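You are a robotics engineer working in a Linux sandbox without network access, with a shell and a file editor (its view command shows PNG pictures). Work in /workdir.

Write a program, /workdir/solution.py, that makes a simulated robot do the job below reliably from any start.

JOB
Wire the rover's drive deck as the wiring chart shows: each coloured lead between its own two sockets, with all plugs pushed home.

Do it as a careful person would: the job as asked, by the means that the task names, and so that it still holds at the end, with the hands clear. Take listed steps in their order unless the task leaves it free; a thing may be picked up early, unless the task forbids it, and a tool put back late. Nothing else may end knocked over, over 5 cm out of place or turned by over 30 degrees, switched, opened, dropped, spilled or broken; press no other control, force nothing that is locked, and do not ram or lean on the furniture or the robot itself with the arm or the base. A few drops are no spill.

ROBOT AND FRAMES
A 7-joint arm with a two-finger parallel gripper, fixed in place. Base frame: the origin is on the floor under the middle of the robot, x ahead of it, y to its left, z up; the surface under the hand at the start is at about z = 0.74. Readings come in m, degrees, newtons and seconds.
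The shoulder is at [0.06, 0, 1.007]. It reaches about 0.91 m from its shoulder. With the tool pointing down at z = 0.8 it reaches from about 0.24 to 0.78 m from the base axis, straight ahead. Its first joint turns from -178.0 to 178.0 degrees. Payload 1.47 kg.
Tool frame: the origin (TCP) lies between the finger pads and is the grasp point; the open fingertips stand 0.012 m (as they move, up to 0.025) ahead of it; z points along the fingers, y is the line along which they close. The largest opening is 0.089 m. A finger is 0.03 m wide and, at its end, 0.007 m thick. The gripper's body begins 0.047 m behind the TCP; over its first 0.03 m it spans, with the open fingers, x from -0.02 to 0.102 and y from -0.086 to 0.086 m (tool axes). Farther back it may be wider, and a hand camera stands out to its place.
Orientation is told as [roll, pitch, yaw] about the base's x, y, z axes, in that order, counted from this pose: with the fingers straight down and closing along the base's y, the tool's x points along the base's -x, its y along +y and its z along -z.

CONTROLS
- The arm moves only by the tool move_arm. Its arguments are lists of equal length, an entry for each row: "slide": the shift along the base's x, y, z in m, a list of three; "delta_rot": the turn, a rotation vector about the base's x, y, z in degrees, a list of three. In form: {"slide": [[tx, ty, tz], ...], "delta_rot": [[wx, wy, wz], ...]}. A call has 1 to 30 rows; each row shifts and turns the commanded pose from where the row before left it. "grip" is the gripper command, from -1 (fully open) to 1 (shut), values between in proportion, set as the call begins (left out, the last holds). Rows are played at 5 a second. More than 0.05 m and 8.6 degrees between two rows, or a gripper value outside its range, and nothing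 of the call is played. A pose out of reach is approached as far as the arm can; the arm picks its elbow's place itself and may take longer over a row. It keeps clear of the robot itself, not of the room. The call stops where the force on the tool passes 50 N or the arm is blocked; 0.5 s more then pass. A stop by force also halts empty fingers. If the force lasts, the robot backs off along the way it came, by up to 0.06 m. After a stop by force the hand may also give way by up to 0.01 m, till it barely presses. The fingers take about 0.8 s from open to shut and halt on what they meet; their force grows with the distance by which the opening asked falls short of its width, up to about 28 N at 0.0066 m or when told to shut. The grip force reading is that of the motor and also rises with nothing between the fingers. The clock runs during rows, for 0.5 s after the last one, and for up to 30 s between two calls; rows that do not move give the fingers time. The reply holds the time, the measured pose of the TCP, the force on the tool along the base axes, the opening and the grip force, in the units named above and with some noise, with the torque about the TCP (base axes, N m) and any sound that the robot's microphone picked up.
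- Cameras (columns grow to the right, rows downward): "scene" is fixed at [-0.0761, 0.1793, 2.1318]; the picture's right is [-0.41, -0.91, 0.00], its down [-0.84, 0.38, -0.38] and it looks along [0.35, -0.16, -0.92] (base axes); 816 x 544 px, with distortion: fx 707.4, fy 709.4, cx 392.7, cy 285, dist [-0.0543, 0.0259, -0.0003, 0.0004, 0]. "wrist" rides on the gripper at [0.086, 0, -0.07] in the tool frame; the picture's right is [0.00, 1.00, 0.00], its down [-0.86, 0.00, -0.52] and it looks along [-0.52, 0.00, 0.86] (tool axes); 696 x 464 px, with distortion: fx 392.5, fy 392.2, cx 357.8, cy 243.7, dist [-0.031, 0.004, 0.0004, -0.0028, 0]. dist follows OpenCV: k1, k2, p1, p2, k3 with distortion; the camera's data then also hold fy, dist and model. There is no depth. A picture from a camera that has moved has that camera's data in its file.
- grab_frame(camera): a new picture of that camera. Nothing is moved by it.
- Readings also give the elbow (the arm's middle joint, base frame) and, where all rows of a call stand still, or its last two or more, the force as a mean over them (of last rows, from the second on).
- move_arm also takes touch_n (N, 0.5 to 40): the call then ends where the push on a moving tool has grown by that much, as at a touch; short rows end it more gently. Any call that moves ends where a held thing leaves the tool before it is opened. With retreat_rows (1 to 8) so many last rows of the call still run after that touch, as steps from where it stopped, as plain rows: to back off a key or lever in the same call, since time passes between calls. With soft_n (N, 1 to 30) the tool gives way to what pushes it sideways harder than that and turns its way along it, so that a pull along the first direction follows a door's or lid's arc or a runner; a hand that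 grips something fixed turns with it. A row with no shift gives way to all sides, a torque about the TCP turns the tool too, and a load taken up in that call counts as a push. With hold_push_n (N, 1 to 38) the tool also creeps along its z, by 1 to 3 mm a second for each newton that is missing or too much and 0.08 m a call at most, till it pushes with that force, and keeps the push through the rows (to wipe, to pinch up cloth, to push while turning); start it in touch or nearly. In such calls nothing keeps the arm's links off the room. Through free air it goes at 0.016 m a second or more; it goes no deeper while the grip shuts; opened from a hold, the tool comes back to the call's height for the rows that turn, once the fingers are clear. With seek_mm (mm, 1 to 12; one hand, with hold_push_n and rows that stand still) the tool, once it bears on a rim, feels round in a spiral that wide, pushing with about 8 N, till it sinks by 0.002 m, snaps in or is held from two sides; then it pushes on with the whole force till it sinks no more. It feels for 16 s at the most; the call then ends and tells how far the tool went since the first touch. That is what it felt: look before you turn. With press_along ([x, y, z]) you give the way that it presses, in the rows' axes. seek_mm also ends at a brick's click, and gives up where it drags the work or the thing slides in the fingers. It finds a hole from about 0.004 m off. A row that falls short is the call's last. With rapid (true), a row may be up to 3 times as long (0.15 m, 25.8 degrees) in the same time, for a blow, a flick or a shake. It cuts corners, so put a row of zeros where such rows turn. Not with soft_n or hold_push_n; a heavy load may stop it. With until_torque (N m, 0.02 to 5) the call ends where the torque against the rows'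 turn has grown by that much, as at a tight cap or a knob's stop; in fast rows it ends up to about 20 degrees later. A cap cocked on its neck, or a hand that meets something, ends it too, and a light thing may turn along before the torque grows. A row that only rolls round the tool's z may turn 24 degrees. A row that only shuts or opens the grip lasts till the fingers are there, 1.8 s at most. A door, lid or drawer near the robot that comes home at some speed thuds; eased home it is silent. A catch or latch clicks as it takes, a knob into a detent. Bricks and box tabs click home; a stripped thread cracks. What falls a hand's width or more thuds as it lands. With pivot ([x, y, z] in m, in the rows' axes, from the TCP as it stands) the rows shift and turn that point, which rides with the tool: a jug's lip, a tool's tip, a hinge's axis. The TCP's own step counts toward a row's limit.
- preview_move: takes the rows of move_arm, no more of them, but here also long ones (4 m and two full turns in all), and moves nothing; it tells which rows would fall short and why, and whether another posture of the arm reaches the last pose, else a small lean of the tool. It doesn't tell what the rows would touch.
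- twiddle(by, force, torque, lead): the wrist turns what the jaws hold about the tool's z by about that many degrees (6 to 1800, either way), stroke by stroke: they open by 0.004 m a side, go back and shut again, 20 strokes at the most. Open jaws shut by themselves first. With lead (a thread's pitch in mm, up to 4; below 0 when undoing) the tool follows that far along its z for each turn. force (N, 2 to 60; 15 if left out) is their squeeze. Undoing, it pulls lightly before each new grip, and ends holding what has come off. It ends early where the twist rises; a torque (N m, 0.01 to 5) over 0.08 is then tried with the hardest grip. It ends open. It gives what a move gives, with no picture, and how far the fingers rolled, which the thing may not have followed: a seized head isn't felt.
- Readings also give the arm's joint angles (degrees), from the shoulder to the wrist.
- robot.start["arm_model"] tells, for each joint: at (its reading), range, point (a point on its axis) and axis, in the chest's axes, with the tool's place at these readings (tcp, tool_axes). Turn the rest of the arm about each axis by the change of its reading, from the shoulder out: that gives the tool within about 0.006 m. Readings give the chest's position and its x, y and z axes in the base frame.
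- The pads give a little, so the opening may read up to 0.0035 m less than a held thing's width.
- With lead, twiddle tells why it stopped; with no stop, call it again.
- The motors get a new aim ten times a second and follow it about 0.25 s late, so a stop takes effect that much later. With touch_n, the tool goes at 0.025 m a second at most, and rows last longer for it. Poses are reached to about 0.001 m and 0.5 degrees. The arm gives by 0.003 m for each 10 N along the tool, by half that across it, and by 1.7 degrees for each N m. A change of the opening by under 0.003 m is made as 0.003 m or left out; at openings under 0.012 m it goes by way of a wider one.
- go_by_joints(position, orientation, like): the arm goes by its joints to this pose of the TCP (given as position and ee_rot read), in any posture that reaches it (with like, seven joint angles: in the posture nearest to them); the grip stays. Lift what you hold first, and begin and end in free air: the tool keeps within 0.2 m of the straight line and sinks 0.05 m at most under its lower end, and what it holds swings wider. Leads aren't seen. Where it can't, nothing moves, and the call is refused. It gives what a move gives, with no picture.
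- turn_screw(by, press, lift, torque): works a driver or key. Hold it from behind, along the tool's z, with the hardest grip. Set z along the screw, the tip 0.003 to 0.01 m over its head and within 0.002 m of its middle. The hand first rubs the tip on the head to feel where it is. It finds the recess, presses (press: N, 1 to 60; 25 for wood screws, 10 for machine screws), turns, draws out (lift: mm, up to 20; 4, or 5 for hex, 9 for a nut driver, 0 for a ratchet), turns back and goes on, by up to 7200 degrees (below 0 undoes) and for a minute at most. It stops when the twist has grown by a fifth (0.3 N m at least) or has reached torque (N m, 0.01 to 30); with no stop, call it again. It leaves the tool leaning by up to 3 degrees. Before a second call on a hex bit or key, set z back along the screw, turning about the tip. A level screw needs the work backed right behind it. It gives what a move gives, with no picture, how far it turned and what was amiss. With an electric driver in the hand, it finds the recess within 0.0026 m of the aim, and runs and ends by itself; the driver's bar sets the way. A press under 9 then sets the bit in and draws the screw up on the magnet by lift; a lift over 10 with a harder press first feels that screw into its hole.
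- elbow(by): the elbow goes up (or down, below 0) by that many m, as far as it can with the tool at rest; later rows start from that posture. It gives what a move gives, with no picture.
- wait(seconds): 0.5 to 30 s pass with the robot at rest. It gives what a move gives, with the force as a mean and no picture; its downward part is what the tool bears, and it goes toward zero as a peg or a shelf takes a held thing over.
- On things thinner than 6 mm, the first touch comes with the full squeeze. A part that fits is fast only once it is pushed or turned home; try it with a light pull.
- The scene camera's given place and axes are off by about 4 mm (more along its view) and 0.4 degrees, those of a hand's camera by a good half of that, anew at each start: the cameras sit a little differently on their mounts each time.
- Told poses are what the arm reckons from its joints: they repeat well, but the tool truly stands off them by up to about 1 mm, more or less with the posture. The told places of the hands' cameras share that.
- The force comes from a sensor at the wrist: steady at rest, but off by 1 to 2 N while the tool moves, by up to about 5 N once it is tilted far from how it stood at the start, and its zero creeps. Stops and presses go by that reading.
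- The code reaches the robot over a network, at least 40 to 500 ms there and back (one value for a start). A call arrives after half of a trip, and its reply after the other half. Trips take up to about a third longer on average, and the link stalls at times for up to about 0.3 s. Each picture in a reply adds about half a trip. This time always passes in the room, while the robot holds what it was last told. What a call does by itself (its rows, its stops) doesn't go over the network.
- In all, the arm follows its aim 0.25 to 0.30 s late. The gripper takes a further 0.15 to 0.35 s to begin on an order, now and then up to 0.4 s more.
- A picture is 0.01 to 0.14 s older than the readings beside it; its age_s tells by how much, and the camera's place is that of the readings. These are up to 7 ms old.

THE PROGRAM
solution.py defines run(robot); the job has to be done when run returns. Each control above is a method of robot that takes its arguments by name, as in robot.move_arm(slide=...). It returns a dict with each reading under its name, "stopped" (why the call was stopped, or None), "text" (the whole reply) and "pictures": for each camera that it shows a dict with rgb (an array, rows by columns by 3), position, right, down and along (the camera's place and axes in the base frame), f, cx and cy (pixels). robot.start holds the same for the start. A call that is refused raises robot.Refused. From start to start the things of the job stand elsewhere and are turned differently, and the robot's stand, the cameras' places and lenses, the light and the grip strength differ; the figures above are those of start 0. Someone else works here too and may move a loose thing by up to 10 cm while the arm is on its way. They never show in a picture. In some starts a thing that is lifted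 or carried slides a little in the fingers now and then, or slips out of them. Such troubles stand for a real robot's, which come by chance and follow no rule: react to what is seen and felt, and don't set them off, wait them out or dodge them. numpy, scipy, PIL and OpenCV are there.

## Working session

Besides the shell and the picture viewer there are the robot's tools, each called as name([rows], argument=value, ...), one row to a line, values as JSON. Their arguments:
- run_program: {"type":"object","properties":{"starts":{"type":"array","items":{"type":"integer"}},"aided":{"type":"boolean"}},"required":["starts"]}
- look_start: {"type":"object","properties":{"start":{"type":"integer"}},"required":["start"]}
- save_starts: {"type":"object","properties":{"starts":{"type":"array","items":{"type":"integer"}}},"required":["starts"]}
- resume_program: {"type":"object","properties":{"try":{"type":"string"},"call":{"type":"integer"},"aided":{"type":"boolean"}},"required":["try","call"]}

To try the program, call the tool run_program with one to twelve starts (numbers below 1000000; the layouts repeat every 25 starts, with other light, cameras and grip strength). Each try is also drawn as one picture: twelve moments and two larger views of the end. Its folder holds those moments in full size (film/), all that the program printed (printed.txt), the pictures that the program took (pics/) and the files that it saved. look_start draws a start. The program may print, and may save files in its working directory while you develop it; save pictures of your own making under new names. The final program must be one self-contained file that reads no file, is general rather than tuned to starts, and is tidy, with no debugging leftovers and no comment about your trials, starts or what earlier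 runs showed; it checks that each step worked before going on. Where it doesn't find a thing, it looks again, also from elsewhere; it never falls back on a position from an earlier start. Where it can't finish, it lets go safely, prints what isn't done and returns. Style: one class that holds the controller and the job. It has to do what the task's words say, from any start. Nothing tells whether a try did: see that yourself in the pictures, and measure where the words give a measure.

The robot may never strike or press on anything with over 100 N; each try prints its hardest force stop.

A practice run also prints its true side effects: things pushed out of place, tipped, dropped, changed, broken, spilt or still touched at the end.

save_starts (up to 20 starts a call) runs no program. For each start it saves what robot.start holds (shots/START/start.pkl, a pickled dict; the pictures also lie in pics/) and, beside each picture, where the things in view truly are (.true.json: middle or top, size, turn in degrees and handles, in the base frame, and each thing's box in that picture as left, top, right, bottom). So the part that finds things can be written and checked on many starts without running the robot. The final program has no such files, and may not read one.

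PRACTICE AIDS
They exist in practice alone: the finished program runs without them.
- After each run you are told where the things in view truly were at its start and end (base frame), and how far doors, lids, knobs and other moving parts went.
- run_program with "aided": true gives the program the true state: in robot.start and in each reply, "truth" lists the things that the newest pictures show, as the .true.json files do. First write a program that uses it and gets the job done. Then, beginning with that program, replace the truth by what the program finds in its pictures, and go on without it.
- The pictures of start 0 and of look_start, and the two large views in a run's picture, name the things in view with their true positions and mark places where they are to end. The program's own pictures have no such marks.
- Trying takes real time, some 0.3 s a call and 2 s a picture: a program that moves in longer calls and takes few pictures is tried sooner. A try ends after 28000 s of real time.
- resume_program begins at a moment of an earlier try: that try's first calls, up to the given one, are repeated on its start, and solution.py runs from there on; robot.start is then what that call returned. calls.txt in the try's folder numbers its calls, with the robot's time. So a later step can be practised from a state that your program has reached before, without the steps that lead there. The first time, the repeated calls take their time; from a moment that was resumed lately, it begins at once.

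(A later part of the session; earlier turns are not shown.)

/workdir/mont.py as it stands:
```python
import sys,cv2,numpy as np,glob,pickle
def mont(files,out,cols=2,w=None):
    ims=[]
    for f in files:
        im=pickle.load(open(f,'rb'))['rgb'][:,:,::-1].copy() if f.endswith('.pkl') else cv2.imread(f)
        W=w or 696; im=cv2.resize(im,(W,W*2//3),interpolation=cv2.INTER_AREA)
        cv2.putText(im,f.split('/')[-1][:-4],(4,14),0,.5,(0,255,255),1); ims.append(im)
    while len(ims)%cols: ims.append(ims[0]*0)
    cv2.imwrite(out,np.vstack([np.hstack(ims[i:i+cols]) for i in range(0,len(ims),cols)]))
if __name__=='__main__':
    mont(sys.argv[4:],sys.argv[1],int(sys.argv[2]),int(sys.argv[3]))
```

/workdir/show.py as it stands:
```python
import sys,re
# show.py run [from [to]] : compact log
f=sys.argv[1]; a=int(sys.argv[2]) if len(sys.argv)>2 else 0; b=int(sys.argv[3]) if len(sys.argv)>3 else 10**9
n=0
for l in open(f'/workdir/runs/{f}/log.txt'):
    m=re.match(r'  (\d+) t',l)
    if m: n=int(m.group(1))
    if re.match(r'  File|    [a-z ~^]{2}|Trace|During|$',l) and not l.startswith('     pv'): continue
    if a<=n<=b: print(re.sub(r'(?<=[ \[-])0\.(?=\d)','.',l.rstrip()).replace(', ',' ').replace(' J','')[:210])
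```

run_program(starts=[2,5,3,6,14,1,17,20,21,22,23,24], aided=true)

```text
start 2: the program ran to its end; ended at 769 s after 446 calls; force stops 0; side effects: none; picture: runs/022_start2/film.png
truly, at the start (base frame, m): red lead middle [0.469, 0.252, 0.744]; red plug middle [0.334, 0.275, 0.748], turned -100.0 degrees; red plug middle [0.603, 0.229, 0.748], turned -100.0 degrees; yellow lead middle [0.522, -0.328, 0.744]; yellow plug middle [0.386, -0.314, 0.748], turned -96.0 degrees; yellow plug middle [0.658, -0.341, 0.748], turned -96.0 degrees; blue lead middle [0.414, 0.332, 0.744]; blue plug middle [0.282, 0.365, 0.748], turned -104.0 degrees; blue plug middle [0.547, 0.298, 0.748], turned -104.0 degrees; white lead middle [0.436, 0.128, 0.744]; white plug middle [0.3, 0.147, 0.748], turned -98.0 degrees; white plug middle [0.571, 0.11, 0.748], turned -98.0 degrees; green lead middle [0.362, -0.309, 0.744]; green plug middle [0.225, -0.314, 0.748], turned -88.0 degrees; green plug middle [0.498, -0.305, 0.748], turned -88.0 degrees; orange lead middle [0.37, 0.197, 0.744]
truly, at the end (base frame, m): red lead middle [0.4, 0.026, 0.85]; red plug middle [0.415, -0.036, 0.786], turned -3.0 degrees; red plug middle [0.405, 0.055, 0.786], turned -5.0 degrees; yellow lead middle [0.437, -0.074, 0.849]; yellow plug middle [0.482, -0.112, 0.787], turned 79.0 degrees; yellow plug middle [0.415, -0.083, 0.786], turned -178.0 degrees; blue lead middle [0.367, -0.189, 0.85]; blue plug middle [0.415, -0.13, 0.786], turned 174.0 degrees; blue plug middle [0.307, -0.222, 0.786], turned 139.0 degrees; white lead middle [0.437, -0.218, 0.854]; white plug middle [0.415, -0.177, 0.786], turned 139.0 degrees; white plug middle [0.483, -0.222, 0.786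], turned -117.0 degrees; green lead middle [0.43, 0.007, 0.843]; green plug middle [0.374, -0.036, 0.787], turned -35.0 degrees; green plug middle [0.483, -0.002, 0.786], turned -151.0 degrees; orange lead middle [0.324, -0.057, 0.851]
16 {'snap': 16, 'pop': 0}

start 5: the program ran to its end; ended at 725 s after 434 calls; force stops 0; side effects: none; picture: runs/022_start5/film.png
truly, at the start (base frame, m): red lead middle [0.478, 0.344, 0.744]; red plug middle [0.341, 0.35, 0.748], turned -93.0 degrees; red plug middle [0.614, 0.338, 0.748], turned -93.0 degrees; yellow lead middle [0.469, -0.349, 0.744]; yellow plug middle [0.332, -0.354, 0.748], turned -88.0 degrees; yellow plug middle [0.605, -0.345, 0.748], turned -88.0 degrees; blue lead middle [0.49, 0.455, 0.744]; blue plug middle [0.355, 0.435, 0.748], turned -82.0 degrees; blue plug middle [0.626, 0.474, 0.748], turned -82.0 degrees; white lead middle [0.503, 0.22, 0.744]; white plug middle [0.367, 0.209, 0.748], turned -85.0 degrees; white plug middle [0.639, 0.232, 0.748], turned -85.0 degrees; green lead middle [0.562, -0.25, 0.744]; green plug middle [0.43, -0.212, 0.748], turned -106.0 degrees; green plug middle [0.694, -0.287, 0.748], turned -103.0 degrees; orange lead middle [0.568, 0.248, 0.744]
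truly, at the end (base frame, m): red lead middle [0.518, 0.12, 0.855]; red plug middle [0.505, 0.155, 0.786], turned -177.0 degrees; red plug middle [0.515, 0.064, 0.786], turned 174.0 degrees; yellow lead middle [0.54, 0.021, 0.85]; yellow plug middle [0.583, -0.012, 0.786], turned 138.0 degrees; yellow plug middle [0.515, 0.017, 0.786], turned -175.0 degrees; blue lead middle [0.468, -0.093, 0.846]; blue plug middle [0.407, -0.122, 0.786], turned -48.0 degrees; blue plug middle [0.515, -0.03, 0.786], turned -6.0 degrees; white lead middle [0.542, -0.12, 0.854]; white plug middle [0.515, -0.077, 0.787], turned 141.0 degrees; white plug middle [0.583, -0.122, 0.786], turned -147.0 degrees; green lead middle [0.534, 0.085, 0.857]; green plug middle [0.583, 0.098, 0.786], turned 145.0 degrees; green plug middle [0.475, 0.064, 0.786], turned 145.0 degrees; orange lead middle [0.443, 0.075, 0.853]
16 {'snap': 16, 'pop': 0}

start 3: the program ran to its end; ended at 1077 s after 577 calls; force stops 0; side effects: none; picture: runs/022_start3/film.png
truly, at the start (base frame, m): red lead middle [0.518, 0.17, 0.744]; red plug middle [0.382, 0.173, 0.748], turned -91.0 degrees; red plug middle [0.655, 0.167, 0.748], turned -91.0 degrees; yellow lead middle [0.487, -0.501, 0.744]; yellow plug middle [0.351, -0.485, 0.748], turned -97.0 degrees; yellow plug middle [0.623, -0.517, 0.748], turned -97.0 degrees; blue lead middle [0.525, 0.222, 0.744]; blue plug middle [0.389, 0.224, 0.748], turned -91.0 degrees; blue plug middle [0.662, 0.224, 0.748], turned -89.0 degrees; white lead middle [0.431, 0.105, 0.744]; white plug middle [0.294, 0.098, 0.748], turned -87.0 degrees; white plug middle [0.567, 0.113, 0.748], turned -87.0 degrees; green lead middle [0.405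, -0.397, 0.744]; green plug middle [0.269, -0.397, 0.748], turned -90.0 degrees; green plug middle [0.542, -0.397, 0.748], turned -90.0 degrees; orange lead middle [0.434, 0.188, 0.744]
truly, at the end (base frame, m): red lead middle [0.452, -0.026, 0.856]; red plug middle [0.465, -0.086, 0.787], turned 5.0 degrees; red plug middle [0.455, 0.004, 0.787], turned 1.0 degrees; yellow lead middle [0.494, -0.12, 0.847]; yellow plug middle [0.533, -0.162, 0.786], turned 40.0 degrees; yellow plug middle [0.465, -0.132, 0.787], turned 175.0 degrees; blue lead middle [0.419, -0.241, 0.848]; blue plug middle [0.465, -0.18, 0.786], turned 173.0 degrees; blue plug middle [0.357, -0.272, 0.787], turned 136.0 degrees; white lead middle [0.492, -0.269, 0.855]; white plug middle [0.465, -0.227, 0.786], turned 150.0 degrees; white plug middle [0.533, -0.272, 0.786], turned -160.0 degrees; green lead middle [0.503, -0.074, 0.809]; green plug middle [0.533, -0.052, 0.786], turned -155.0 degrees; green plug middle [0.426, -0.086, 0.787], turned 138.0 degrees; orange lead middle [0.375, -0.103, 0.853]
16 {'snap': 16, 'pop': 0}

start 6: the program ran to its end; ended at 895 s after 504 calls; force stops 0; side effects: none; picture: runs/022_start6/film.png
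truly, at the start (base frame, m): red lead middle [0.493, 0.299, 0.744]; red plug middle [0.357, 0.294, 0.748], turned -88.0 degrees; red plug middle [0.63, 0.305, 0.748], turned -88.0 degrees; yellow lead middle [0.551, -0.409, 0.744]; yellow plug middle [0.417, -0.436, 0.748], turned -79.0 degrees; yellow plug middle [0.685, -0.382, 0.748], turned -79.0 degrees; blue lead middle [0.6, 0.33, 0.744]; blue plug middle [0.466, 0.355, 0.748], turned -101.0 degrees; blue plug middle [0.735, 0.305, 0.748], turned -101.0 degrees; white lead middle [0.554, 0.185, 0.744]; white plug middle [0.418, 0.181, 0.748], turned -85.0 degrees; white plug middle [0.691, 0.179, 0.748], turned -94.0 degrees; green lead middle [0.51, -0.266, 0.744]; green plug middle [0.647, -0.262, 0.748], turned -88.0 degrees; orange lead middle [0.469, 0.221, 0.744]; orange plug middle [0.338, 0.185, 0.748], turned -71.0 degrees
truly, at the end (base frame, m): red lead middle [0.514, 0.07, 0.857]; red plug middle [0.515, 0.014, 0.786], turned 3.0 degrees; red plug middle [0.505, 0.105, 0.786], turned 13.0 degrees; yellow lead middle [0.542, -0.023, 0.85]; yellow plug middle [0.583, -0.062, 0.786], turned 40.0 degrees; yellow plug middle [0.515, -0.033, 0.786], turned 177.0 degrees; blue lead middle [0.474, -0.141, 0.847]; blue plug middle [0.515, -0.08, 0.786], turned -125.0 degrees; blue plug middle [0.407, -0.172, 0.786], turned 140.0 degrees; white lead middle [0.55, -0.168, 0.856]; white plug middle [0.515, -0.127, 0.786], turned 154.0 degrees; white plug middle [0.583, -0.173, 0.787], turned -167.0 degrees; green lead middle [0.541, 0.031, 0.854]; green plug middle [0.475, 0.014, 0.786], turned -41.0 degrees; green plug middle [0.582, 0.048, 0.787], turned -25.0 degrees; orange lead middle [0.44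, 0.021, 0.855]
16 {'snap': 16, 'pop': 0}

start 14: the program ran to its end; ended at 703 s after 434 calls; force stops 0; side effects: none; picture: runs/022_start14/film.png
truly, at the start (base frame, m): red lead middle [0.379, 0.349, 0.744]; red plug middle [0.244, 0.366, 0.748], turned -97.0 degrees; red plug middle [0.515, 0.332, 0.748], turned -97.0 degrees; yellow lead middle [0.474, -0.379, 0.744]; yellow plug middle [0.337, -0.387, 0.748], turned -87.0 degrees; yellow plug middle [0.61, -0.373, 0.748], turned -89.0 degrees; blue lead middle [0.356, 0.397, 0.744]; blue plug middle [0.219, 0.401, 0.748], turned -92.0 degrees; blue plug middle [0.492, 0.392, 0.748], turned -92.0 degrees; white lead middle [0.367, 0.246, 0.744]; white plug middle [0.23, 0.25, 0.748], turned -91.0 degrees; white plug middle [0.503, 0.243, 0.748], turned -91.0 degrees; green lead middle [0.429, -0.21, 0.744]; green plug middle [0.293, -0.225, 0.748], turned -84.0 degrees; green plug middle [0.565, -0.195, 0.748], turned -84.0 degrees; orange lead middle [0.484, 0.312, 0.744]
truly, at the end (base frame, m): red lead middle [0.419, 0.12, 0.856]; red plug middle [0.415, 0.064, 0.787], turned -9.0 degrees; red plug middle [0.405, 0.155, 0.786], turned 9.0 degrees; yellow lead middle [0.443, 0.029, 0.847]; yellow plug middle [0.483, -0.012, 0.786], turned 29.0 degrees; yellow plug middle [0.415, 0.017, 0.786], turned -175.0 degrees; blue lead middle [0.365, -0.09, 0.849]; blue plug middle [0.306, -0.122, 0.787], turned -41.0 degrees; blue plug middle [0.415, -0.03, 0.786], turned -6.0 degrees; white lead middle [0.437, -0.119, 0.854]; white plug middle [0.415, -0.077, 0.786], turned 138.0 degrees; white plug middle [0.483, -0.122, 0.786], turned -121.0 degrees; green lead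 middle [0.434, 0.085, 0.857]; green plug middle [0.483, 0.098, 0.786], turned 147.0 degrees; green plug middle [0.375, 0.064, 0.786], turned 147.0 degrees; orange lead middle [0.333, 0.056, 0.858]
16 {'snap': 16, 'pop': 0}

start 1: the program ran to its end; ended at 813 s after 468 calls; force stops 0; side effects: none; picture: runs/022_start1/film.png
truly, at the start (base frame, m): red lead middle [0.45, 0.234, 0.744]; red plug middle [0.313, 0.231, 0.748], turned -89.0 degrees; red plug middle [0.586, 0.237, 0.748], turned -89.0 degrees; yellow lead middle [0.458, -0.448, 0.744]; yellow plug middle [0.593, -0.469, 0.748], turned -99.0 degrees; blue lead middle [0.391, 0.277, 0.744]; blue plug middle [0.254, 0.272, 0.748], turned -88.0 degrees; blue plug middle [0.528, 0.281, 0.748], turned -88.0 degrees; white lead middle [0.457, 0.127, 0.744]; white plug middle [0.322, 0.152, 0.748], turned -100.0 degrees; white plug middle [0.592, 0.109, 0.748], turned -93.0 degrees; green lead middle [0.387, -0.327, 0.744]; green plug middle [0.521, -0.354, 0.748], turned -102.0 degrees; orange lead middle [0.368, 0.121, 0.744]; orange plug middle [0.231, 0.111, 0.748], turned -88.0 degrees; orange plug middle [0.501, 0.145, 0.748], turned -74.0 degrees
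truly, at the end (base frame, m): red lead middle [0.402, 0.028, 0.85]; red plug middle [0.415, -0.036, 0.787], turned -4.0 degrees; red plug middle [0.405, 0.056, 0.787], turned -5.0 degrees; yellow lead middle [0.444, -0.075, 0.851]; yellow plug middle [0.415, -0.083, 0.786], turned 2.0 degrees; yellow plug middle [0.484, -0.112, 0.787], turned -103.0 degrees; blue lead middle [0.366, -0.192, 0.845]; blue plug middle [0.415, -0.129, 0.787], turned 172.0 degrees; blue plug middle [0.307, -0.222, 0.786], turned 137.0 degrees; white lead middle [0.441, -0.215, 0.858]; white plug middle [0.415, -0.177, 0.786], turned 138.0 degrees; white plug middle [0.483, -0.222, 0.786], turned -135.0 degrees; green lead middle [0.429, 0.008, 0.844]; green plug middle [0.483, -0.002, 0.787], turned 28.0 degrees; green plug middle [0.375, -0.036, 0.786], turned 145.0 degrees; orange lead middle [0.324, -0.05, 0.853]
16 {'snap': 16, 'pop': 0}

start 17: the program ran to its end; ended at 924 s after 539 calls; force stops 3, the hardest at 73 N; side effects: drive yellow lead b is still touched; drive yellow lead is still touched; picture: runs/022_start17/film.png
truly, at the start (base frame, m): red lead middle [0.378, 0.402, 0.744]; red plug middle [0.241, 0.393, 0.748], turned -86.0 degrees; red plug middle [0.514, 0.41, 0.748], turned -86.0 degrees; yellow lead middle [0.359, -0.297, 0.744]; yellow plug middle [0.494, -0.283, 0.748], turned -84.0 degrees; blue lead middle [0.404, 0.504, 0.744]; blue plug middle [0.276, 0.551, 0.748], turned -110.0 degrees; blue plug middle [0.533, 0.457, 0.748], turned -110.0 degrees; white lead middle [0.366, 0.254, 0.744]; white plug middle [0.229, 0.248, 0.748], turned -87.0 degrees; white plug middle [0.503, 0.261, 0.748], turned -87.0 degrees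; green lead middle [0.473, -0.219, 0.744]; green plug middle [0.341, -0.187, 0.748], turned -104.0 degrees; green plug middle [0.605, -0.254, 0.748], turned -107.0 degrees; orange lead middle [0.482, 0.358, 0.744]; orange plug middle [0.351, 0.318, 0.748], turned -73.0 degrees
truly, at the end (base frame, m): red lead middle [0.409, 0.144, 0.834]; red plug middle [0.368, 0.088, 0.8], turned 36.0 degrees; red plug middle [0.449, 0.143, 0.762], turned -122.0 degrees; yellow lead middle [0.431, 0.069, 0.906]; yellow plug middle [0.481, 0.039, 0.79], turned 45.0 degrees; yellow plug middle [0.364, 0.056, 0.932], turned 144.0 degrees; blue lead middle [0.364, -0.034, 0.853]; blue plug middle [0.307, -0.072, 0.786], turned -15.0 degrees; blue plug middle [0.415, 0.02, 0.786], turned 2.0 degrees; white lead middle [0.441, -0.072, 0.853]; white plug middle [0.415, -0.027, 0.786], turned 146.0 degrees; white plug middle [0.483, -0.072, 0.786], turned -134.0 degrees; green lead middle [0.429, 0.146, 0.855]; green plug middle [0.375, 0.114, 0.787], turned 5.0 degrees; green plug middle [0.483, 0.148, 0.787], turned -41.0 degrees; orange lead middle [0.351, 0.128, 0.85]
The red lead is not in socket 1: row 1 steps farther than a row can; nothing moved.
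The red lead is not in socket BATTERY: row 1 steps farther than a row can; nothing moved.
14 {'snap': 15, 'pop': 2}

start 20: the program ran to its end; ended at 988 s after 589 calls; force stops 0; side effects: none; picture: runs/022_start20/film.png
truly, at the start (base frame, m): red lead middle [0.548, 0.341, 0.744]; red plug middle [0.412, 0.35, 0.748], turned -94.0 degrees; red plug middle [0.685, 0.332, 0.748], turned -94.0 degrees; yellow lead middle [0.553, -0.231, 0.744]; yellow plug middle [0.417, -0.214, 0.748], turned -97.0 degrees; yellow plug middle [0.688, -0.249, 0.748], turned -97.0 degrees; blue lead middle [0.586, 0.386, 0.744]; blue plug middle [0.449, 0.388, 0.748], turned -91.0 degrees; blue plug middle [0.723, 0.384, 0.748], turned -91.0 degrees; white lead middle [0.462, 0.21, 0.744]; white plug middle [0.331, 0.177, 0.748], turned -69.0 degrees; white plug middle [0.596, 0.234, 0.748], turned -77.0 degrees; green lead middle [0.459, -0.221, 0.744]; green plug middle [0.322, -0.224, 0.748], turned -89.0 degrees; green plug middle [0.595, -0.217, 0.748], turned -89.0 degrees; orange lead middle [0.471, 0.286, 0.744]
truly, at the end (base frame, m): red lead middle [0.52, 0.121, 0.854]; red plug middle [0.505, 0.155, 0.786], turned -161.0 degrees; red plug middle [0.515, 0.064, 0.786], turned 174.0 degrees; yellow lead middle [0.452, -0.068, 0.773]; yellow plug middle [0.352, 0.019, 0.753], turned -135.0 degrees; yellow plug middle [0.563, -0.144, 0.756], turned -121.0 degrees; blue lead middle [0.469, -0.095, 0.846]; blue plug middle [0.407, -0.122, 0.786], turned -98.0 degrees; blue plug middle [0.515, -0.03, 0.786], turned -5.0 degrees; white lead middle [0.533, -0.127, 0.829]; white plug middle [0.583, -0.122, 0.786], turned 33.0 degrees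; white plug middle [0.515, -0.076, 0.787], turned -40.0 degrees; green lead middle [0.535, 0.099, 0.852]; green plug middle [0.475, 0.064, 0.786], turned -35.0 degrees; green plug middle [0.583, 0.098, 0.786], turned -125.0 degrees; orange lead middle [0.428, 0.052, 0.855]
The yellow lead is not in socket 2: the plug is out of reach.
The yellow lead is not in socket LM: the plug is out of reach.
14 {'snap': 14, 'pop': 0}

start 21: the program ran to its end; ended at 764 s after 437 calls; force stops 0; side effects: none; picture: runs/022_start21/film.png
truly, at the start (base frame, m): red lead middle [0.453, 0.285, 0.744]; red plug middle [0.316, 0.287, 0.748], turned -91.0 degrees; red plug middle [0.59, 0.282, 0.748], turned -91.0 degrees; yellow lead middle [0.561, -0.374, 0.744]; yellow plug middle [0.431, -0.417, 0.748], turned -72.0 degrees; yellow plug middle [0.69, -0.331, 0.748], turned -72.0 degrees; blue lead middle [0.429, 0.378, 0.744]; blue plug middle [0.294, 0.4, 0.748], turned -100.0 degrees; blue plug middle [0.564, 0.355, 0.748], turned -100.0 degrees; white lead middle [0.425, 0.167, 0.744]; white plug middle [0.288, 0.174, 0.748], turned -93.0 degrees; white plug middle [0.561, 0.161, 0.748], turned -93.0 degrees; green lead middle [0.55, -0.286, 0.744]; green plug middle [0.414, -0.294, 0.748], turned -86.0 degrees; green plug middle [0.687, -0.277, 0.748], turned -86.0 degrees; orange lead middle [0.468, 0.203, 0.744]
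truly, at the end (base frame, m): red lead middle [0.459, 0.074, 0.855]; red plug middle [0.465, 0.014, 0.786], turned 3.0 degrees; red plug middle [0.455, 0.106, 0.787], turned -1.0 degrees; yellow lead middle [0.492, -0.022, 0.848]; yellow plug middle [0.533, -0.062, 0.786], turned 68.0 degrees; yellow plug middle [0.465, -0.033, 0.786], turned 176.0 degrees; blue lead middle [0.416, -0.143, 0.847]; blue plug middle [0.357, -0.172, 0.787], turned -135.0 degrees; blue plug middle [0.465, -0.08, 0.786], turned 3.0 degrees; white lead middle [0.493, -0.17, 0.855]; white plug middle [0.465, -0.127, 0.786], turned 147.0 degrees; white plug middle [0.533, -0.172, 0.786], turned -124.0 degrees; green lead middle [0.486, 0.045, 0.854]; green plug middle [0.533, 0.048, 0.786], turned 111.0 degrees; green plug middle [0.425, 0.014, 0.786], turned 138.0 degrees; orange lead middle [0.379, 0.002, 0.857]
16 {'snap': 16, 'pop': 0}

start 22: the program ran to its end; ended at 710 s after 436 calls; force stops 0; side effects: none; picture: runs/022_start22/film.png
truly, at the start (base frame, m): red lead middle [0.579, 0.324, 0.744]; red plug middle [0.442, 0.321, 0.748], turned -90.0 degrees; red plug middle [0.715, 0.322, 0.748], turned -93.0 degrees; yellow lead middle [0.478, -0.343, 0.744]; yellow plug middle [0.341, -0.342, 0.748], turned -91.0 degrees; yellow plug middle [0.615, -0.344, 0.748], turned -91.0 degrees; blue lead middle [0.536, 0.429, 0.744]; blue plug middle [0.4, 0.442, 0.748], turned -95.0 degrees; blue plug middle [0.672, 0.416, 0.748], turned -95.0 degrees; white lead middle [0.499, 0.237, 0.744]; white plug middle [0.362, 0.23, 0.748], turned -87.0 degrees; white plug middle [0.635, 0.245, 0.748], turned -87.0 degrees; green lead middle [0.536, -0.205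, 0.744]; green plug middle [0.4, -0.205, 0.748], turned -90.0 degrees; green plug middle [0.673, -0.205, 0.748], turned -90.0 degrees; orange lead middle [0.464, 0.329, 0.744]
truly, at the end (base frame, m): red lead middle [0.519, 0.12, 0.855]; red plug middle [0.505, 0.155, 0.786], turned -178.0 degrees; red plug middle [0.515, 0.064, 0.786], turned 175.0 degrees; yellow lead middle [0.538, 0.024, 0.848]; yellow plug middle [0.583, -0.012, 0.786], turned 111.0 degrees; yellow plug middle [0.515, 0.017, 0.786], turned -176.0 degrees; blue lead middle [0.465, -0.09, 0.848]; blue plug middle [0.407, -0.122, 0.786], turned -47.0 degrees; blue plug middle [0.515, -0.029, 0.787], turned -4.0 degrees; white lead middle [0.546, -0.12, 0.854]; white plug middle [0.515, -0.077, 0.786], turned 141.0 degrees; white plug middle [0.583, -0.122, 0.786], turned -162.0 degrees; green lead middle [0.543, 0.063, 0.83]; green plug middle [0.583, 0.098, 0.786], turned 146.0 degrees; green plug middle [0.475, 0.064, 0.786], turned 145.0 degrees; orange lead middle [0.443, 0.075, 0.853]
16 {'snap': 16, 'pop': 0}

start 23: the program ran to its end; ended at 838 s after 447 calls; force stops 0; side effects: none; picture: runs/022_start23/film.png
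truly, at the start (base frame, m): red lead middle [0.602, 0.425, 0.744]; red plug middle [0.481, 0.489, 0.748], turned -117.0 degrees; red plug middle [0.724, 0.363, 0.748], turned -116.0 degrees; yellow lead middle [0.601, -0.29, 0.744]; yellow plug middle [0.464, -0.282, 0.748], turned -93.0 degrees; yellow plug middle [0.737, -0.297, 0.748], turned -93.0 degrees; blue lead middle [0.476, 0.476, 0.744]; blue plug middle [0.347, 0.52, 0.748], turned -111.0 degrees; blue plug middle [0.609, 0.445, 0.748], turned -99.0 degrees; white lead middle [0.464, 0.265, 0.745]; white plug middle [0.329, 0.242, 0.748], turned -84.0 degrees; white plug middle [0.598, 0.292, 0.748], turned -80.0 degrees; green lead middle [0.488, -0.163, 0.744]; green plug middle [0.352, -0.145, 0.748], turned -97.0 degrees; green plug middle [0.623, -0.18, 0.748], turned -97.0 degrees; orange lead middle [0.537, 0.269, 0.744]
truly, at the end (base frame, m): red lead middle [0.514, 0.173, 0.856]; red plug middle [0.505, 0.205, 0.786], turned 173.0 degrees; red plug middle [0.515, 0.114, 0.786], turned -180.0 degrees; yellow lead middle [0.541, 0.077, 0.853]; yellow plug middle [0.515, 0.067, 0.787], turned 6.0 degrees; yellow plug middle [0.582, 0.039, 0.787], turned -131.0 degrees; blue lead middle [0.467, -0.042, 0.848]; blue plug middle [0.407, -0.072, 0.787], turned -42.0 degrees; blue plug middle [0.515, 0.02, 0.786], turned 0.0 degrees; white lead middle [0.541, -0.067, 0.857]; white plug middle [0.583, -0.072, 0.786], turned 38.0 degrees; white plug middle [0.515, -0.027, 0.786], turned -34.0 degrees; green lead middle [0.536, 0.134, 0.857]; green plug middle [0.583, 0.148, 0.786], turned 150.0 degrees; green plug middle [0.475, 0.114, 0.786], turned 152.0 degrees; orange lead middle [0.429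, 0.103, 0.856]
16 {'snap': 16, 'pop': 0}

start 24: the program ran to its end; ended at 742 s after 439 calls; force stops 0; side effects: none; picture: runs/022_start24/film.png
truly, at the start (base frame, m): red lead middle [0.536, 0.37, 0.744]; red plug middle [0.401, 0.39, 0.748], turned -98.0 degrees; red plug middle [0.671, 0.35, 0.748], turned -98.0 degrees; yellow lead middle [0.413, -0.299, 0.746]; yellow plug middle [0.277, -0.314, 0.748], turned -87.0 degrees; yellow plug middle [0.549, -0.281, 0.748], turned -84.0 degrees; blue lead middle [0.501, 0.425, 0.744]; blue plug middle [0.365, 0.442, 0.748], turned -97.0 degrees; blue plug middle [0.636, 0.408, 0.748], turned -97.0 degrees; white lead middle [0.414, 0.258, 0.744]; white plug middle [0.55, 0.267, 0.748], turned -86.0 degrees; green lead middle [0.424, -0.162, 0.744]; green plug middle [0.287, -0.155, 0.748], turned -93.0 degrees; green plug middle [0.561, -0.169, 0.748], turned -93.0 degrees; orange lead middle [0.43, 0.317, 0.744]; orange plug middle [0.293, 0.322, 0.748], turned -92.0 degrees
truly, at the end (base frame, m): red lead middle [0.458, 0.173, 0.855]; red plug middle [0.455, 0.205, 0.786], turned 178.0 degrees; red plug middle [0.465, 0.114, 0.786], turned -178.0 degrees; yellow lead middle [0.507, 0.073, 0.854]; yellow plug middle [0.533, 0.038, 0.786], turned -100.0 degrees; yellow plug middle [0.465, 0.067, 0.787], turned -5.0 degrees; blue lead middle [0.419, -0.043, 0.845]; blue plug middle [0.357, -0.072, 0.787], turned -27.0 degrees; blue plug middle [0.465, 0.02, 0.786], turned 1.0 degrees; white lead middle [0.482, -0.077, 0.833]; white plug middle [0.465, -0.027, 0.787], turned 145.0 degrees; white plug middle [0.533, -0.072, 0.786], turned -127.0 degrees; green lead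 middle [0.484, 0.143, 0.855]; green plug middle [0.425, 0.114, 0.786], turned -42.0 degrees; green plug middle [0.533, 0.148, 0.786], turned -72.0 degrees; orange lead middle [0.38, 0.102, 0.856]
16 {'snap': 16, 'pop': 0}
```

```bash
cd /workdir; python3 sumup.py 022 | cut -c1-2600
```

```text
== 022_start1 t 813
red c18 >1 snap(c43) | pin c47 >8 snap | whi c73 >4 snap | gre c99 >5 snap | blu c125 >3 snap | ora c151 touch(c164) !!take:fingers did not close on the plug(c167,p32) | ora c167 >6 rock_home snap(c193) | yel c197 >2 sw14 rock_home snap(c224) | pur c228 >7 sw13 rock_home snap(c254) | pur c258 >RM snap | yel c282 >LM snap | ora c306 >RR snap | blu c330 >RF sw14 rock_home snap(c353) | gre c358 >LR snap(c378) | whi c383 >LF rock_home snap(c406) | pin c411 >RADIO snap | red c435 >BATTERY rock_home snap(c456) check_seats
== 022_start14 t 703
red c18 >1 snap(c43) | pin c47 >8 snap | whi c73 >4 snap | gre c99 >5 snap | blu c125 >3 snap | ora c151 >6 snap | yel c177 >2 snap | pur c203 >7 sw13 snap(c230) | pur c234 >RM snap | yel c259 >LM snap | ora c283 >RR snap | blu c307 >RF snap(c327) | gre c332 >LR snap | whi c356 >LF snap | pin c380 >RADIO snap | red c404 >BATTERY snap check_seats
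== 022_start17 t 923
red c18 >1 snap | pin c46 >8 snap | whi c72 >4 sw14 rock_home snap(c99) | gre c103 >5 sw13 rock_home snap(c129) | blu c133 >3 snap | ora c159 >6 rock_home snap(c188) | yel c192 >2 snap | pur c218 STOP(c227) !!take:hand did not get where it was going(c228,p40) | pur c228 STOP(c238) !!take:hand did not get where it was going(c239,p42) | pur c239 >7 sw33 rock_home snap(c266) | pur c270 >RM snap | yel c295 >LM touch(c313) !!set_in:pin slid away from the socket(c314,p54) !!plug_in:pin slid away from the socket(c316,p54) | yel c316 >LM touch(c321) snap | ora c327 >RR snap | blu c351 >RF snap short(c375) | gre c375 short(c376) >LR snap | whi c400 >LF sw14 rock_home snap(c425) | pin c430 >RADIO snap | red c454 !!take:plug is out of reach(c460,p78) | red c460 !!take:plug is out of reach(c467,p80) | red c467 !!take:plug is out of reach(c474,p82) | red c474 unplug pop(c480) touch(c482) touch(c485) touch(c488) touch(c491) touch(c494) pop(c497) !!disentangle:rd has caught on the hand(c499,p88) !!unplug:rd has caught on the hand(c499,p88) | red c499 STOP(c501) !!bring_first:hand did not get where it was going(c502,p88) | red c502 | red c502 put_back | red c502 put_back | red c502 put_back | red c502 put_back | red c502 put_back | red c502 put_back | red c502 put_back | red c502 put_back | red c502 put_back | red c502 put_back | red c502 put_back | red c502 put_back | red c502 put_back | red c502 put_back | red c502 put_back put_back
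== 022_start2 t 769
red c18 >1 snap | pin c46 >8 snap | whi c73 >4 snap | gre c99 >5 rock_home snap(c122) | blu c126 >3 snap | ora c152 >6 snap | yel c179 >2 sw14 rock_home snap(c205) | pur c209 >7 sw14 snap(c236) | pur c240 >RM sw14 rock_home snap(c264) | yel c269 >LM snap(c289) | ora c294 >RR snap | blu c318 >RF snap | gre c342 >LR snap(c362) | whi c367 >LF snap | pin c391 >RADIO snap | red c415 >BATTERY snap check_seats
== 022_start20 t 988
red c18 >1 snap | pin c45 >8 snap | whi c72 >4 snap | gre c98 thud(c116) >5 snap | blu c125 >3 snap | ora c151 >6 snap | yel c178 !!take:plug is out of reach(c186,p38) | yel c186 !!take:plug is out of reach(c196,p42) | yel c196 !!take:plug is out of reach(c206,p46) | yel c206 !!take:plug is out of reach(c216,p50) | yel c216 !!take:plug is out of reach(c226,p54) | yel c226 !!take:plug is out of reach(c236,p58) | yel c236 !!take:plug is out of reach(c246,p62) | pur c246 >7 snap | pur c274 >RM snap | ora c298 >RR snap | blu c322 >RF snap | gre c346 >LR snap | whi c370 >LF snap | pin c394 >RADIO snap | red c418 >BATTERY snap | yel c442 !!take:plug is out of reach(c450,p98) | yel c450 !!take:plug is out of reach(c461,p102) | yel c461 !!take:plug is out of reach(c471,p106) | yel c471 !!take:plug is out of reach(c481,p110) | yel c481 !!take:plug is out of reach(c491,p114) | yel c491 !!take:plug is out of reach(c502,p118) | yel c502 !!take:plug is out of reach(c512,p122) | yel c512 !!take:plug is out of reach(c523,p126) | yel c523 !!take:plug is out of reach(c534,p130) | yel c534 !!take:plug is out of reach(c545,p134) | yel c545 !!take:plug is out of reach(c556,p138) | yel c556 !!take:plug is out of reach(c566,p142) | yel c566 !!take:plug is out of reach(c577,p146) | yel c577 !!take:plug is out of reach(c587,p150)
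== 022_start21 t 764
red c20 >1 snap | pin c48 >8 snap | whi c75 >4 snap | gre c101 >5 snap | blu c127 >3 snap | ora c153 >6 snap(c176) | yel c180 >2 snap | pur c206 >7 sw14 rock_home snap(c233) | pur c237 >RM snap | yel c261 >LM snap | ora c285 >RR snap | blu c309 >RF rock_home snap(c330) | gre c335 >LR snap | whi c359 >LF snap | pin c383 >RADIO snap | red c407 >BATTERY snap check_seats
== 022_start22 t 710
red c18 >1 snap | pin c45 >8 snap | whi c72 >4 snap | gre c98 >5 snap | blu c124 >3 snap | ora c150 >6 snap | yel c176 >2 snap | pur c202 >7 sw14 rock_home snap(c229) | pur c233 >RM snap | yel c257 >LM snap | ora c281 >RR snap | blu c305 >RF snap | gre c329 >LR snap | whi c353 >LF sw14 rock_home snap(c377) | pin c382 >RADIO snap | red c406 >BATTERY snap check_seats
== 022_start23 t 838
red c18 >1 snap | pin c45 >8 snap | whi c71 >4 snap | gre c97 >5 snap | blu c123 >3 snap | ora c149 >6 rock_home snap(c173) | yel c177 >2 sw18 snap | pur c208 >7 sw13 snap | pur c239 >RM snap | yel c264 >LM rock_home snap(c286) | ora c291 >RR snap | blu c315 >RF sw14 rock_home snap(c340) | gre c345 touch(c356) >LR snap | whi c369 >LF snap | pin c393 >RADIO snap | red c417 >BATTERY snap check_seats
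== 022_start24 t 742
red c20 >1 snap | pin c47 >8 snap | whi c74 >4 snap | gre c103 >5 snap | blu c129 >3 snap | ora c155 >6 snap | yel c183 >2 snap | pur c210 >7 sw14 snap | pur c240 >RM snap | yel c265 >LM snap | ora c289 >RR snap | blu c313 >RF snap | gre c337 >LR snap | whi c361 >LF snap | pin c385 >RADIO snap | red c409 >BATTERY snap check_seats
== 022_start3 t 1077
red c18 >1 snap | pin c46 >8 snap | whi c72 >4 snap | gre c100 >5 snap | blu c126 >3 snap | ora c154 >6 snap | yel c180 >2 rock_home snap(c204) | pur c208 >7 sw14 rock_home snap(c234) | pur c238 >RM snap | yel c262 >LM snap | ora c286 >RR snap | blu c310 >RF rock_home snap(c332) | gre c337 touch(c348) !!take:fingers did not close on the plug(c351,p60) | gre c351 >LR sw19 STOP(c372) rock_home stir rock_home stir !!plug_in:plug did not go home(c401,p66) | gre c401 >LR rock_home stir rock_home stir !!plug_in:plug did not go home(c434,p69) | gre c434 put_back touch(c437) >LR rock_home stir rock_home stir !!plug_in:plug did not go home(c486,p75) | gre c486 >LR snap | whi c497 >LF rock_home snap(c518) | pin c523 >RADIO snap | red c547 >BATTERY snap check_seats
== 022_start5 t 725
red c18 >1 snap | pin c45 >8 snap | whi c71 >4 sw13 rock_home snap(c99) | gre c103 >5 snap | blu c129 >3 snap | ora c155 >6 snap | yel c180 >2 snap | pur c206 >7 sw13 snap | pur c236 >RM snap | yel c260 >LM snap | ora c284 >RR snap | blu c308 >RF snap | gre c332 >LR snap | whi c356 >LF snap | pin c380 >RADIO snap | red c404 >BATTERY snap check_seats
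== 022_start6 t 895
red c18 >1 snap | pin c46 >8 snap | whi c73 >4 sw14 snap(c102) | gre c106 >5 snap | blu c132 >3 sw14 snap | ora c164 >6 snap | yel c190 >2 snap | pur c216 >7 sw13 rock_home snap(c245) | pur c249 >RM snap | yel c276 >LM snap | ora c300 >RR snap | blu c324 >RF snap | gre c348 !!take:fingers did not close on the plug(c362,p62) | gre c362 touch(c374) !!take:fingers did not close on the plug(c377,p65) | gre c377 >LR sw29 rock_home stir snap | whi c421 >LF sw14 snap | pin c450 >RADIO snap | red c474 >BATTERY snap check_seats
```

```bash
cd /workdir && python3 show.py 022_start17 218 270 | cut -c1-230 | uniq -c | cut -c9-; python3 mont.py v/a.png 3 620 runs/022_start17/q03[9].png runs/022_start17/q04[0-4].png
```

```text
  218 t397 mo6  [.4137 .0486 1.0118] [-93.5 -14.9] F [.4 -.3 -.1] M [.07 .04 -.01] .026 .0
wire_end [purple] call 218
take [purple] call 218
  219 t400 go0  [.4344 -.2198 1.1694] [-90.0 17.8] F [.3 -.2 -.4] M [.03 .04 -.03] .026 .1 [-34 -13 10 101 -14 85 67]
   pic 39
 find_plugs -> [[[.5945 -.3942 .7499 -2.7 -9.0 -8.2] [.3228 -.3685 .7478 176.1 .0059 .0035]] shot]
  224 t406 mo18 grip=0.4151 [.3335 -.4901 .9056] [175.9 42.2] F [.0 -.4 -.4] M [.08 .02 -.08] .026 .0 [-42 48 -11 62 -22 101 134]
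   pic 40
   refit True [.3227 -.3688 .7478 175.9 -.0967 -.0038] .5s
  227 t408 mo5 grip=0.4151 [.3509 -.4362 .8849] [175.9 54.7] F [1.4 -.2 1.7] M [.01 .06 -.07] .026 .0  stopped in row 4: the force on the tool passed its limit at 73 N (the readings are from after the stop); th
  228 t411 mo8 soft=3 [.3500 -.4366 .8847] [175.6 54.5] F [-.1 -.1 -.1] M [.06 .01 -.08] .0336 .2
take !! the hand did not get where it was going
wire_end !! the hand did not get where it was going
wire_end [purple] call 228
take [purple] call 228
  229 t413 mo6  [.3498 -.4368 1.0121] [175.7 30.0] F [-.1 -.2 -.2] M [.06 -.01 -.05] .0336 .1
  230 t415 go0  [.4339 -.2197 1.1691] [-89.9 18.1] F [.3 .0 -.5] M [.01 .03 -.03] .0336 .2 [-33 -13 10 101 -14 85 67]
   pic 41
 find_plugs -> [[[.5949 -.3944 .7498 356.7 -8.5 -8.1] [.3233 -.3685 .7478 175.9 .0050 .0043]] shot]
  235 t420 mo17 grip=0.4151 [.5697 -.5146 .9089] [-3.7 41.9] F [.6 -.4 -.4] M [.06 .03 .01] .0256 .1 [-67 39 22 87 34 32 -76]
   pic 42
   refit True [.5957 -.3946 .7478 356.1 -.0557 .0001] .5s
  238 t423 mo5 grip=0.4151 [.5608 -.4501 .8849] [-5.8 58.9] F [1.6 .5 -.9] M [-.04 .0 -.13] .0256 .1  stopped in row 5: the force on the tool passed its limit at 56 N (the readings are from after the stop); the
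  239 t425 mo8 soft=3 [.5599 -.4511 .8841] [-5.7 58.7] F [1.0 .4 .4] M [.0 -.03 -.01] .0325 .1
take !! the hand did not get where it was going
wire_end !! the hand did not get where it was going
wire_end [purple] call 239
take [purple] call 239
  240 t428 mo6  [.5597 -.4515 1.0121] [-5.7 29.8] F [.6 -.1 -.1] M [.03 .06 -.01] .0325 .1
  241 t431 go0  [.4338 -.2205 1.1691] [-90.0 18.3] F [.3 -.2 -.5] M [.03 .05 -.03] .0325 .1 [-35 -13 11 101 -14 85 67]
   pic 43
 find_plugs -> [[[.5950 -.3942 .7500 357.1 -9.5 -8.7] [.3233 -.3685 .7478 176.1 .0055 .0044]] shot]
  246 t436 mo18 grip=0.4151 [.3287 -.4887 .9088] [176.0 39.7] F [.1 -.2 -.1] M [.04 .01 -.05] .0264 .1 [-43 44 -10 67 -22 97 135]
   pic 44
   refit True [.3229 -.3688 .7478 175.7 -.0863 -.0022] .4s
  249 t439 mo5 grip=0.4151 [.3390 -.3703 .8393] [175.9 40.1] F [.0 -.6 -.4] M [.1 .02 -.09] .0264 .1
   pic 45
   refit True [.3226 -.3690 .7478 175.7 .0302 -.0018] .7s
  252 t442 mo3 grip=0.4151 [.3366 -.3704 .7989] [175.4 40.1] F [-.1 -.5 -.2] M [.08 -.01 -.08] .0264 .1
  253 t444 mo3 touc=8 [.3363 -.3699 .7694] [175.9 40.0] F [-.1 -.2 -.2] M [.03 .0 -.05] .0264 .0
  254 t445 mo1 grip=1.0000 [.3366 -.3698 .7693] [176.0 40.0] F [-.2 -.2 -.1] M [.04 -.02 -.05] .016 27.8
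  255 t447 mo2  [.3359 -.3705 .8093] [175.5 39.9] F [-.1 -.2 -.3] M [.04 -.02 -.06] .016 27.9
bring_first [7] call 255
 lay_ways -> [-114.0 -110.0 -106.0 -118.0]
  257 t454 mo30  [.3051 -.2616 1.1392] [-11.9 2.8] F [.7 -.1 -.5] M [.02 .09 -.03] .016 27.2 [-27 -25 -15 112 -5 89 -29]
  258 t460 mo29  [.3759 .0163 .8603] [93.9 -16.2] F [.5 -.1 -.6] M [.02 .07 -.05] .016 28.0 [6 -19 6 156 -20 47 -68]
plug_in [7] call 258
   pic 46 believed [-2.3  0.  26.2] a50 off-vertical 34
set_in [[.3744 .0198 .7724] 93.9 -16.2] call 259
  260 t462 mo2  [.3743 .0151 .8341] [93.9 -16.1] F [.4 .0 -.7] M [.02 .05 -.04] .016 28.1
  261 t463 mo2 touc=6 [.3749 .0162 .8188] [93.9 -16.1] F [.7 -.2 -.6] M [.02 .09 -.05] .016 28.0
swivel [33.8 93.9 [.3744 .0198 .7724]] call 261
  262 t465 mo7 hold=13 [.3757 .0184 .8114] [93.7 -16.8] F [-2.7 -9.0 15.3] M [-.33 .18 -.03] .016 28.1
  263 t467 mo5 hold=13 grip=0.7075 [.3757 .0185 .8114] [93.4 -17.0] F [-1.6 -8.8 12.8] M [-.37 .14 -.02] .016 17.1
  264 t470 mo11 hold=13 [.3742 .0362 .8075] [93.8 -17.2] F [-1.0 -8.0 11.9] M [-.45 .07 -.06] .016 14.9
  265 t472 mo5 hold=10 grip=1.0000 soft=1 [.3742 .0352 .8068] [93.8 -15.5] F [.3 -1.5 8.4] M [-.2 .06 -.05] .016 27.8
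rock_home [93.9 7] call 265
  266 t474 mo7 hold=35 soft=1 [.3742 .0350 .8034] [93.7 -15.9] F [-1.3 -.4 34.4] M [-.37 .1 -.08] .016 27.8  heard: snap
 set_in -> True
  267 t476 mo4 hold=2 soft=1 [.3742 .0345 .8035] [94.1 -15.2] F [.2 .1 8.3] M [-.09 .03 -.04] .016 27.9
  268 t478 mo1 grip=0.4151 [.3741 .0345 .8034] [94.1 -15.2] F [.5 -.2 -.5] M [.03 .06 -.04] .026 .0
  269 t479 mo3  [.3717 .0333 .8351] [94.1 -14.8] F [.5 -.1 -.4] M [.02 .07 -.04] .026 .0
  270 t481 mo6  [.3719 .0330 1.0124] [94.0 -14.7] F [.6 -.2 -.7] M [.02 .08 -.06] .026 .0
wire_end [purple] call 270
take [purple] call 270
```

View /workdir/v/a.png

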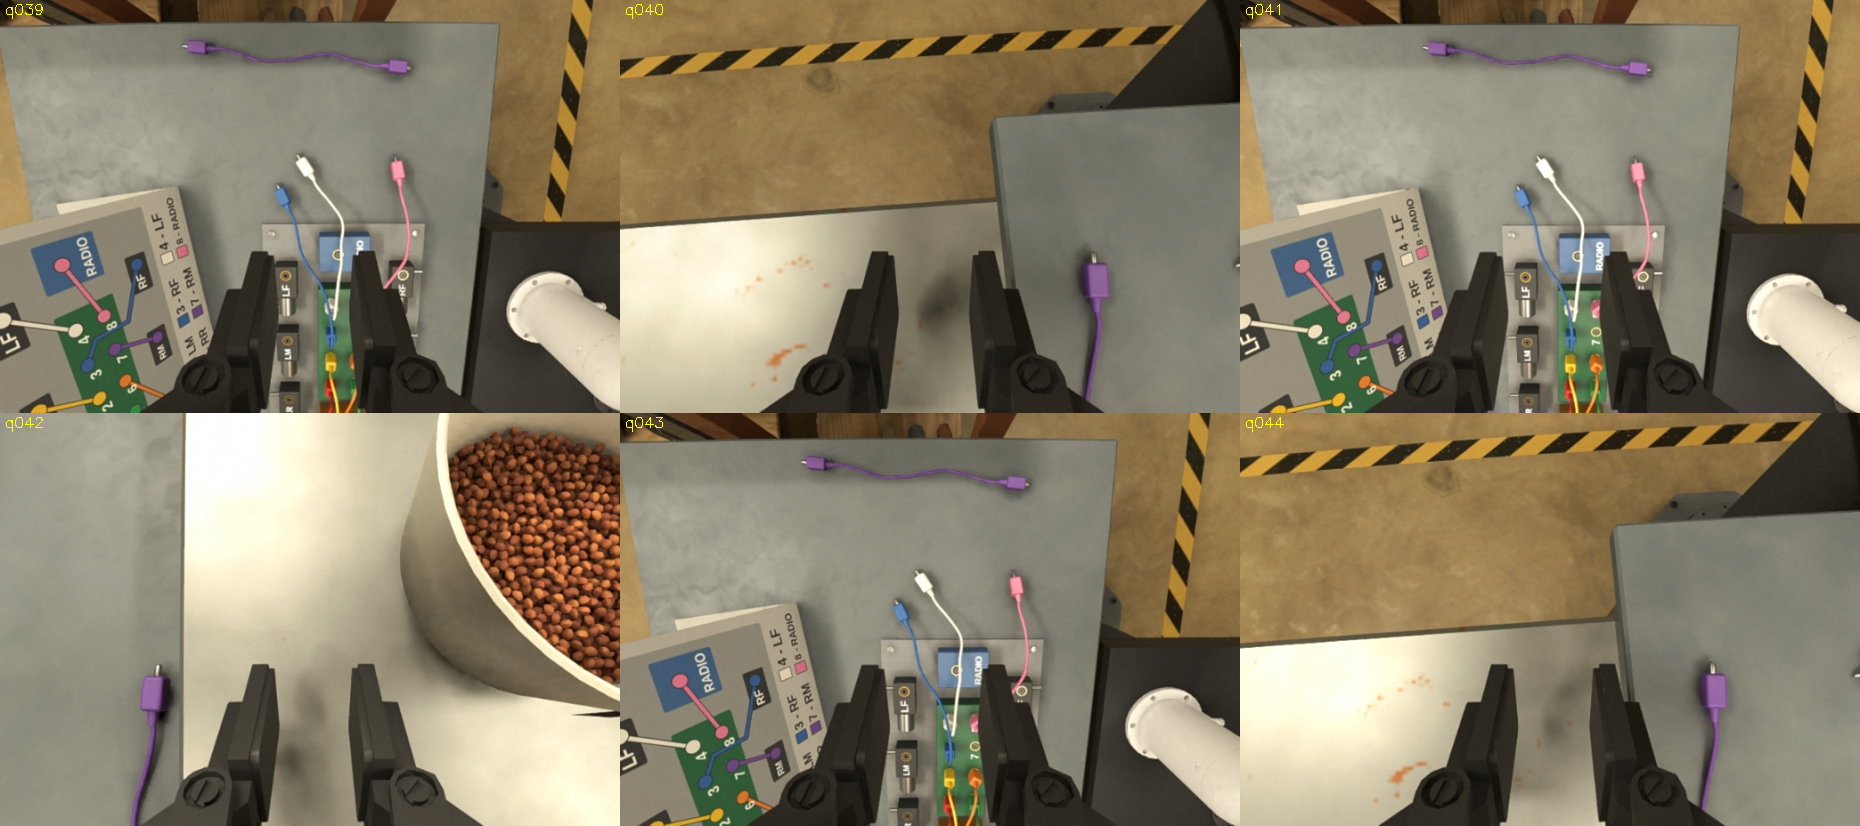

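```bash
cd /workdir && ls shots; python3 mont.py v/a.png 4 500 $(for s in 0 1 2 3 4 5 6 7 8 9 10 11; do echo shots/$s/pics/000_scene.png; done); python3 mont.py v/b.png 4 500 $(for s in 12 13 14 15 16 17 18 19 20 21 22 23 24; do echo shots/$s/pics/000_scene.png; done)
```

```text
0
1
10
11
12
13
14
15
16
17
18
19
2
20
21
22
23
24
3
4
5
6
7
8
9
```

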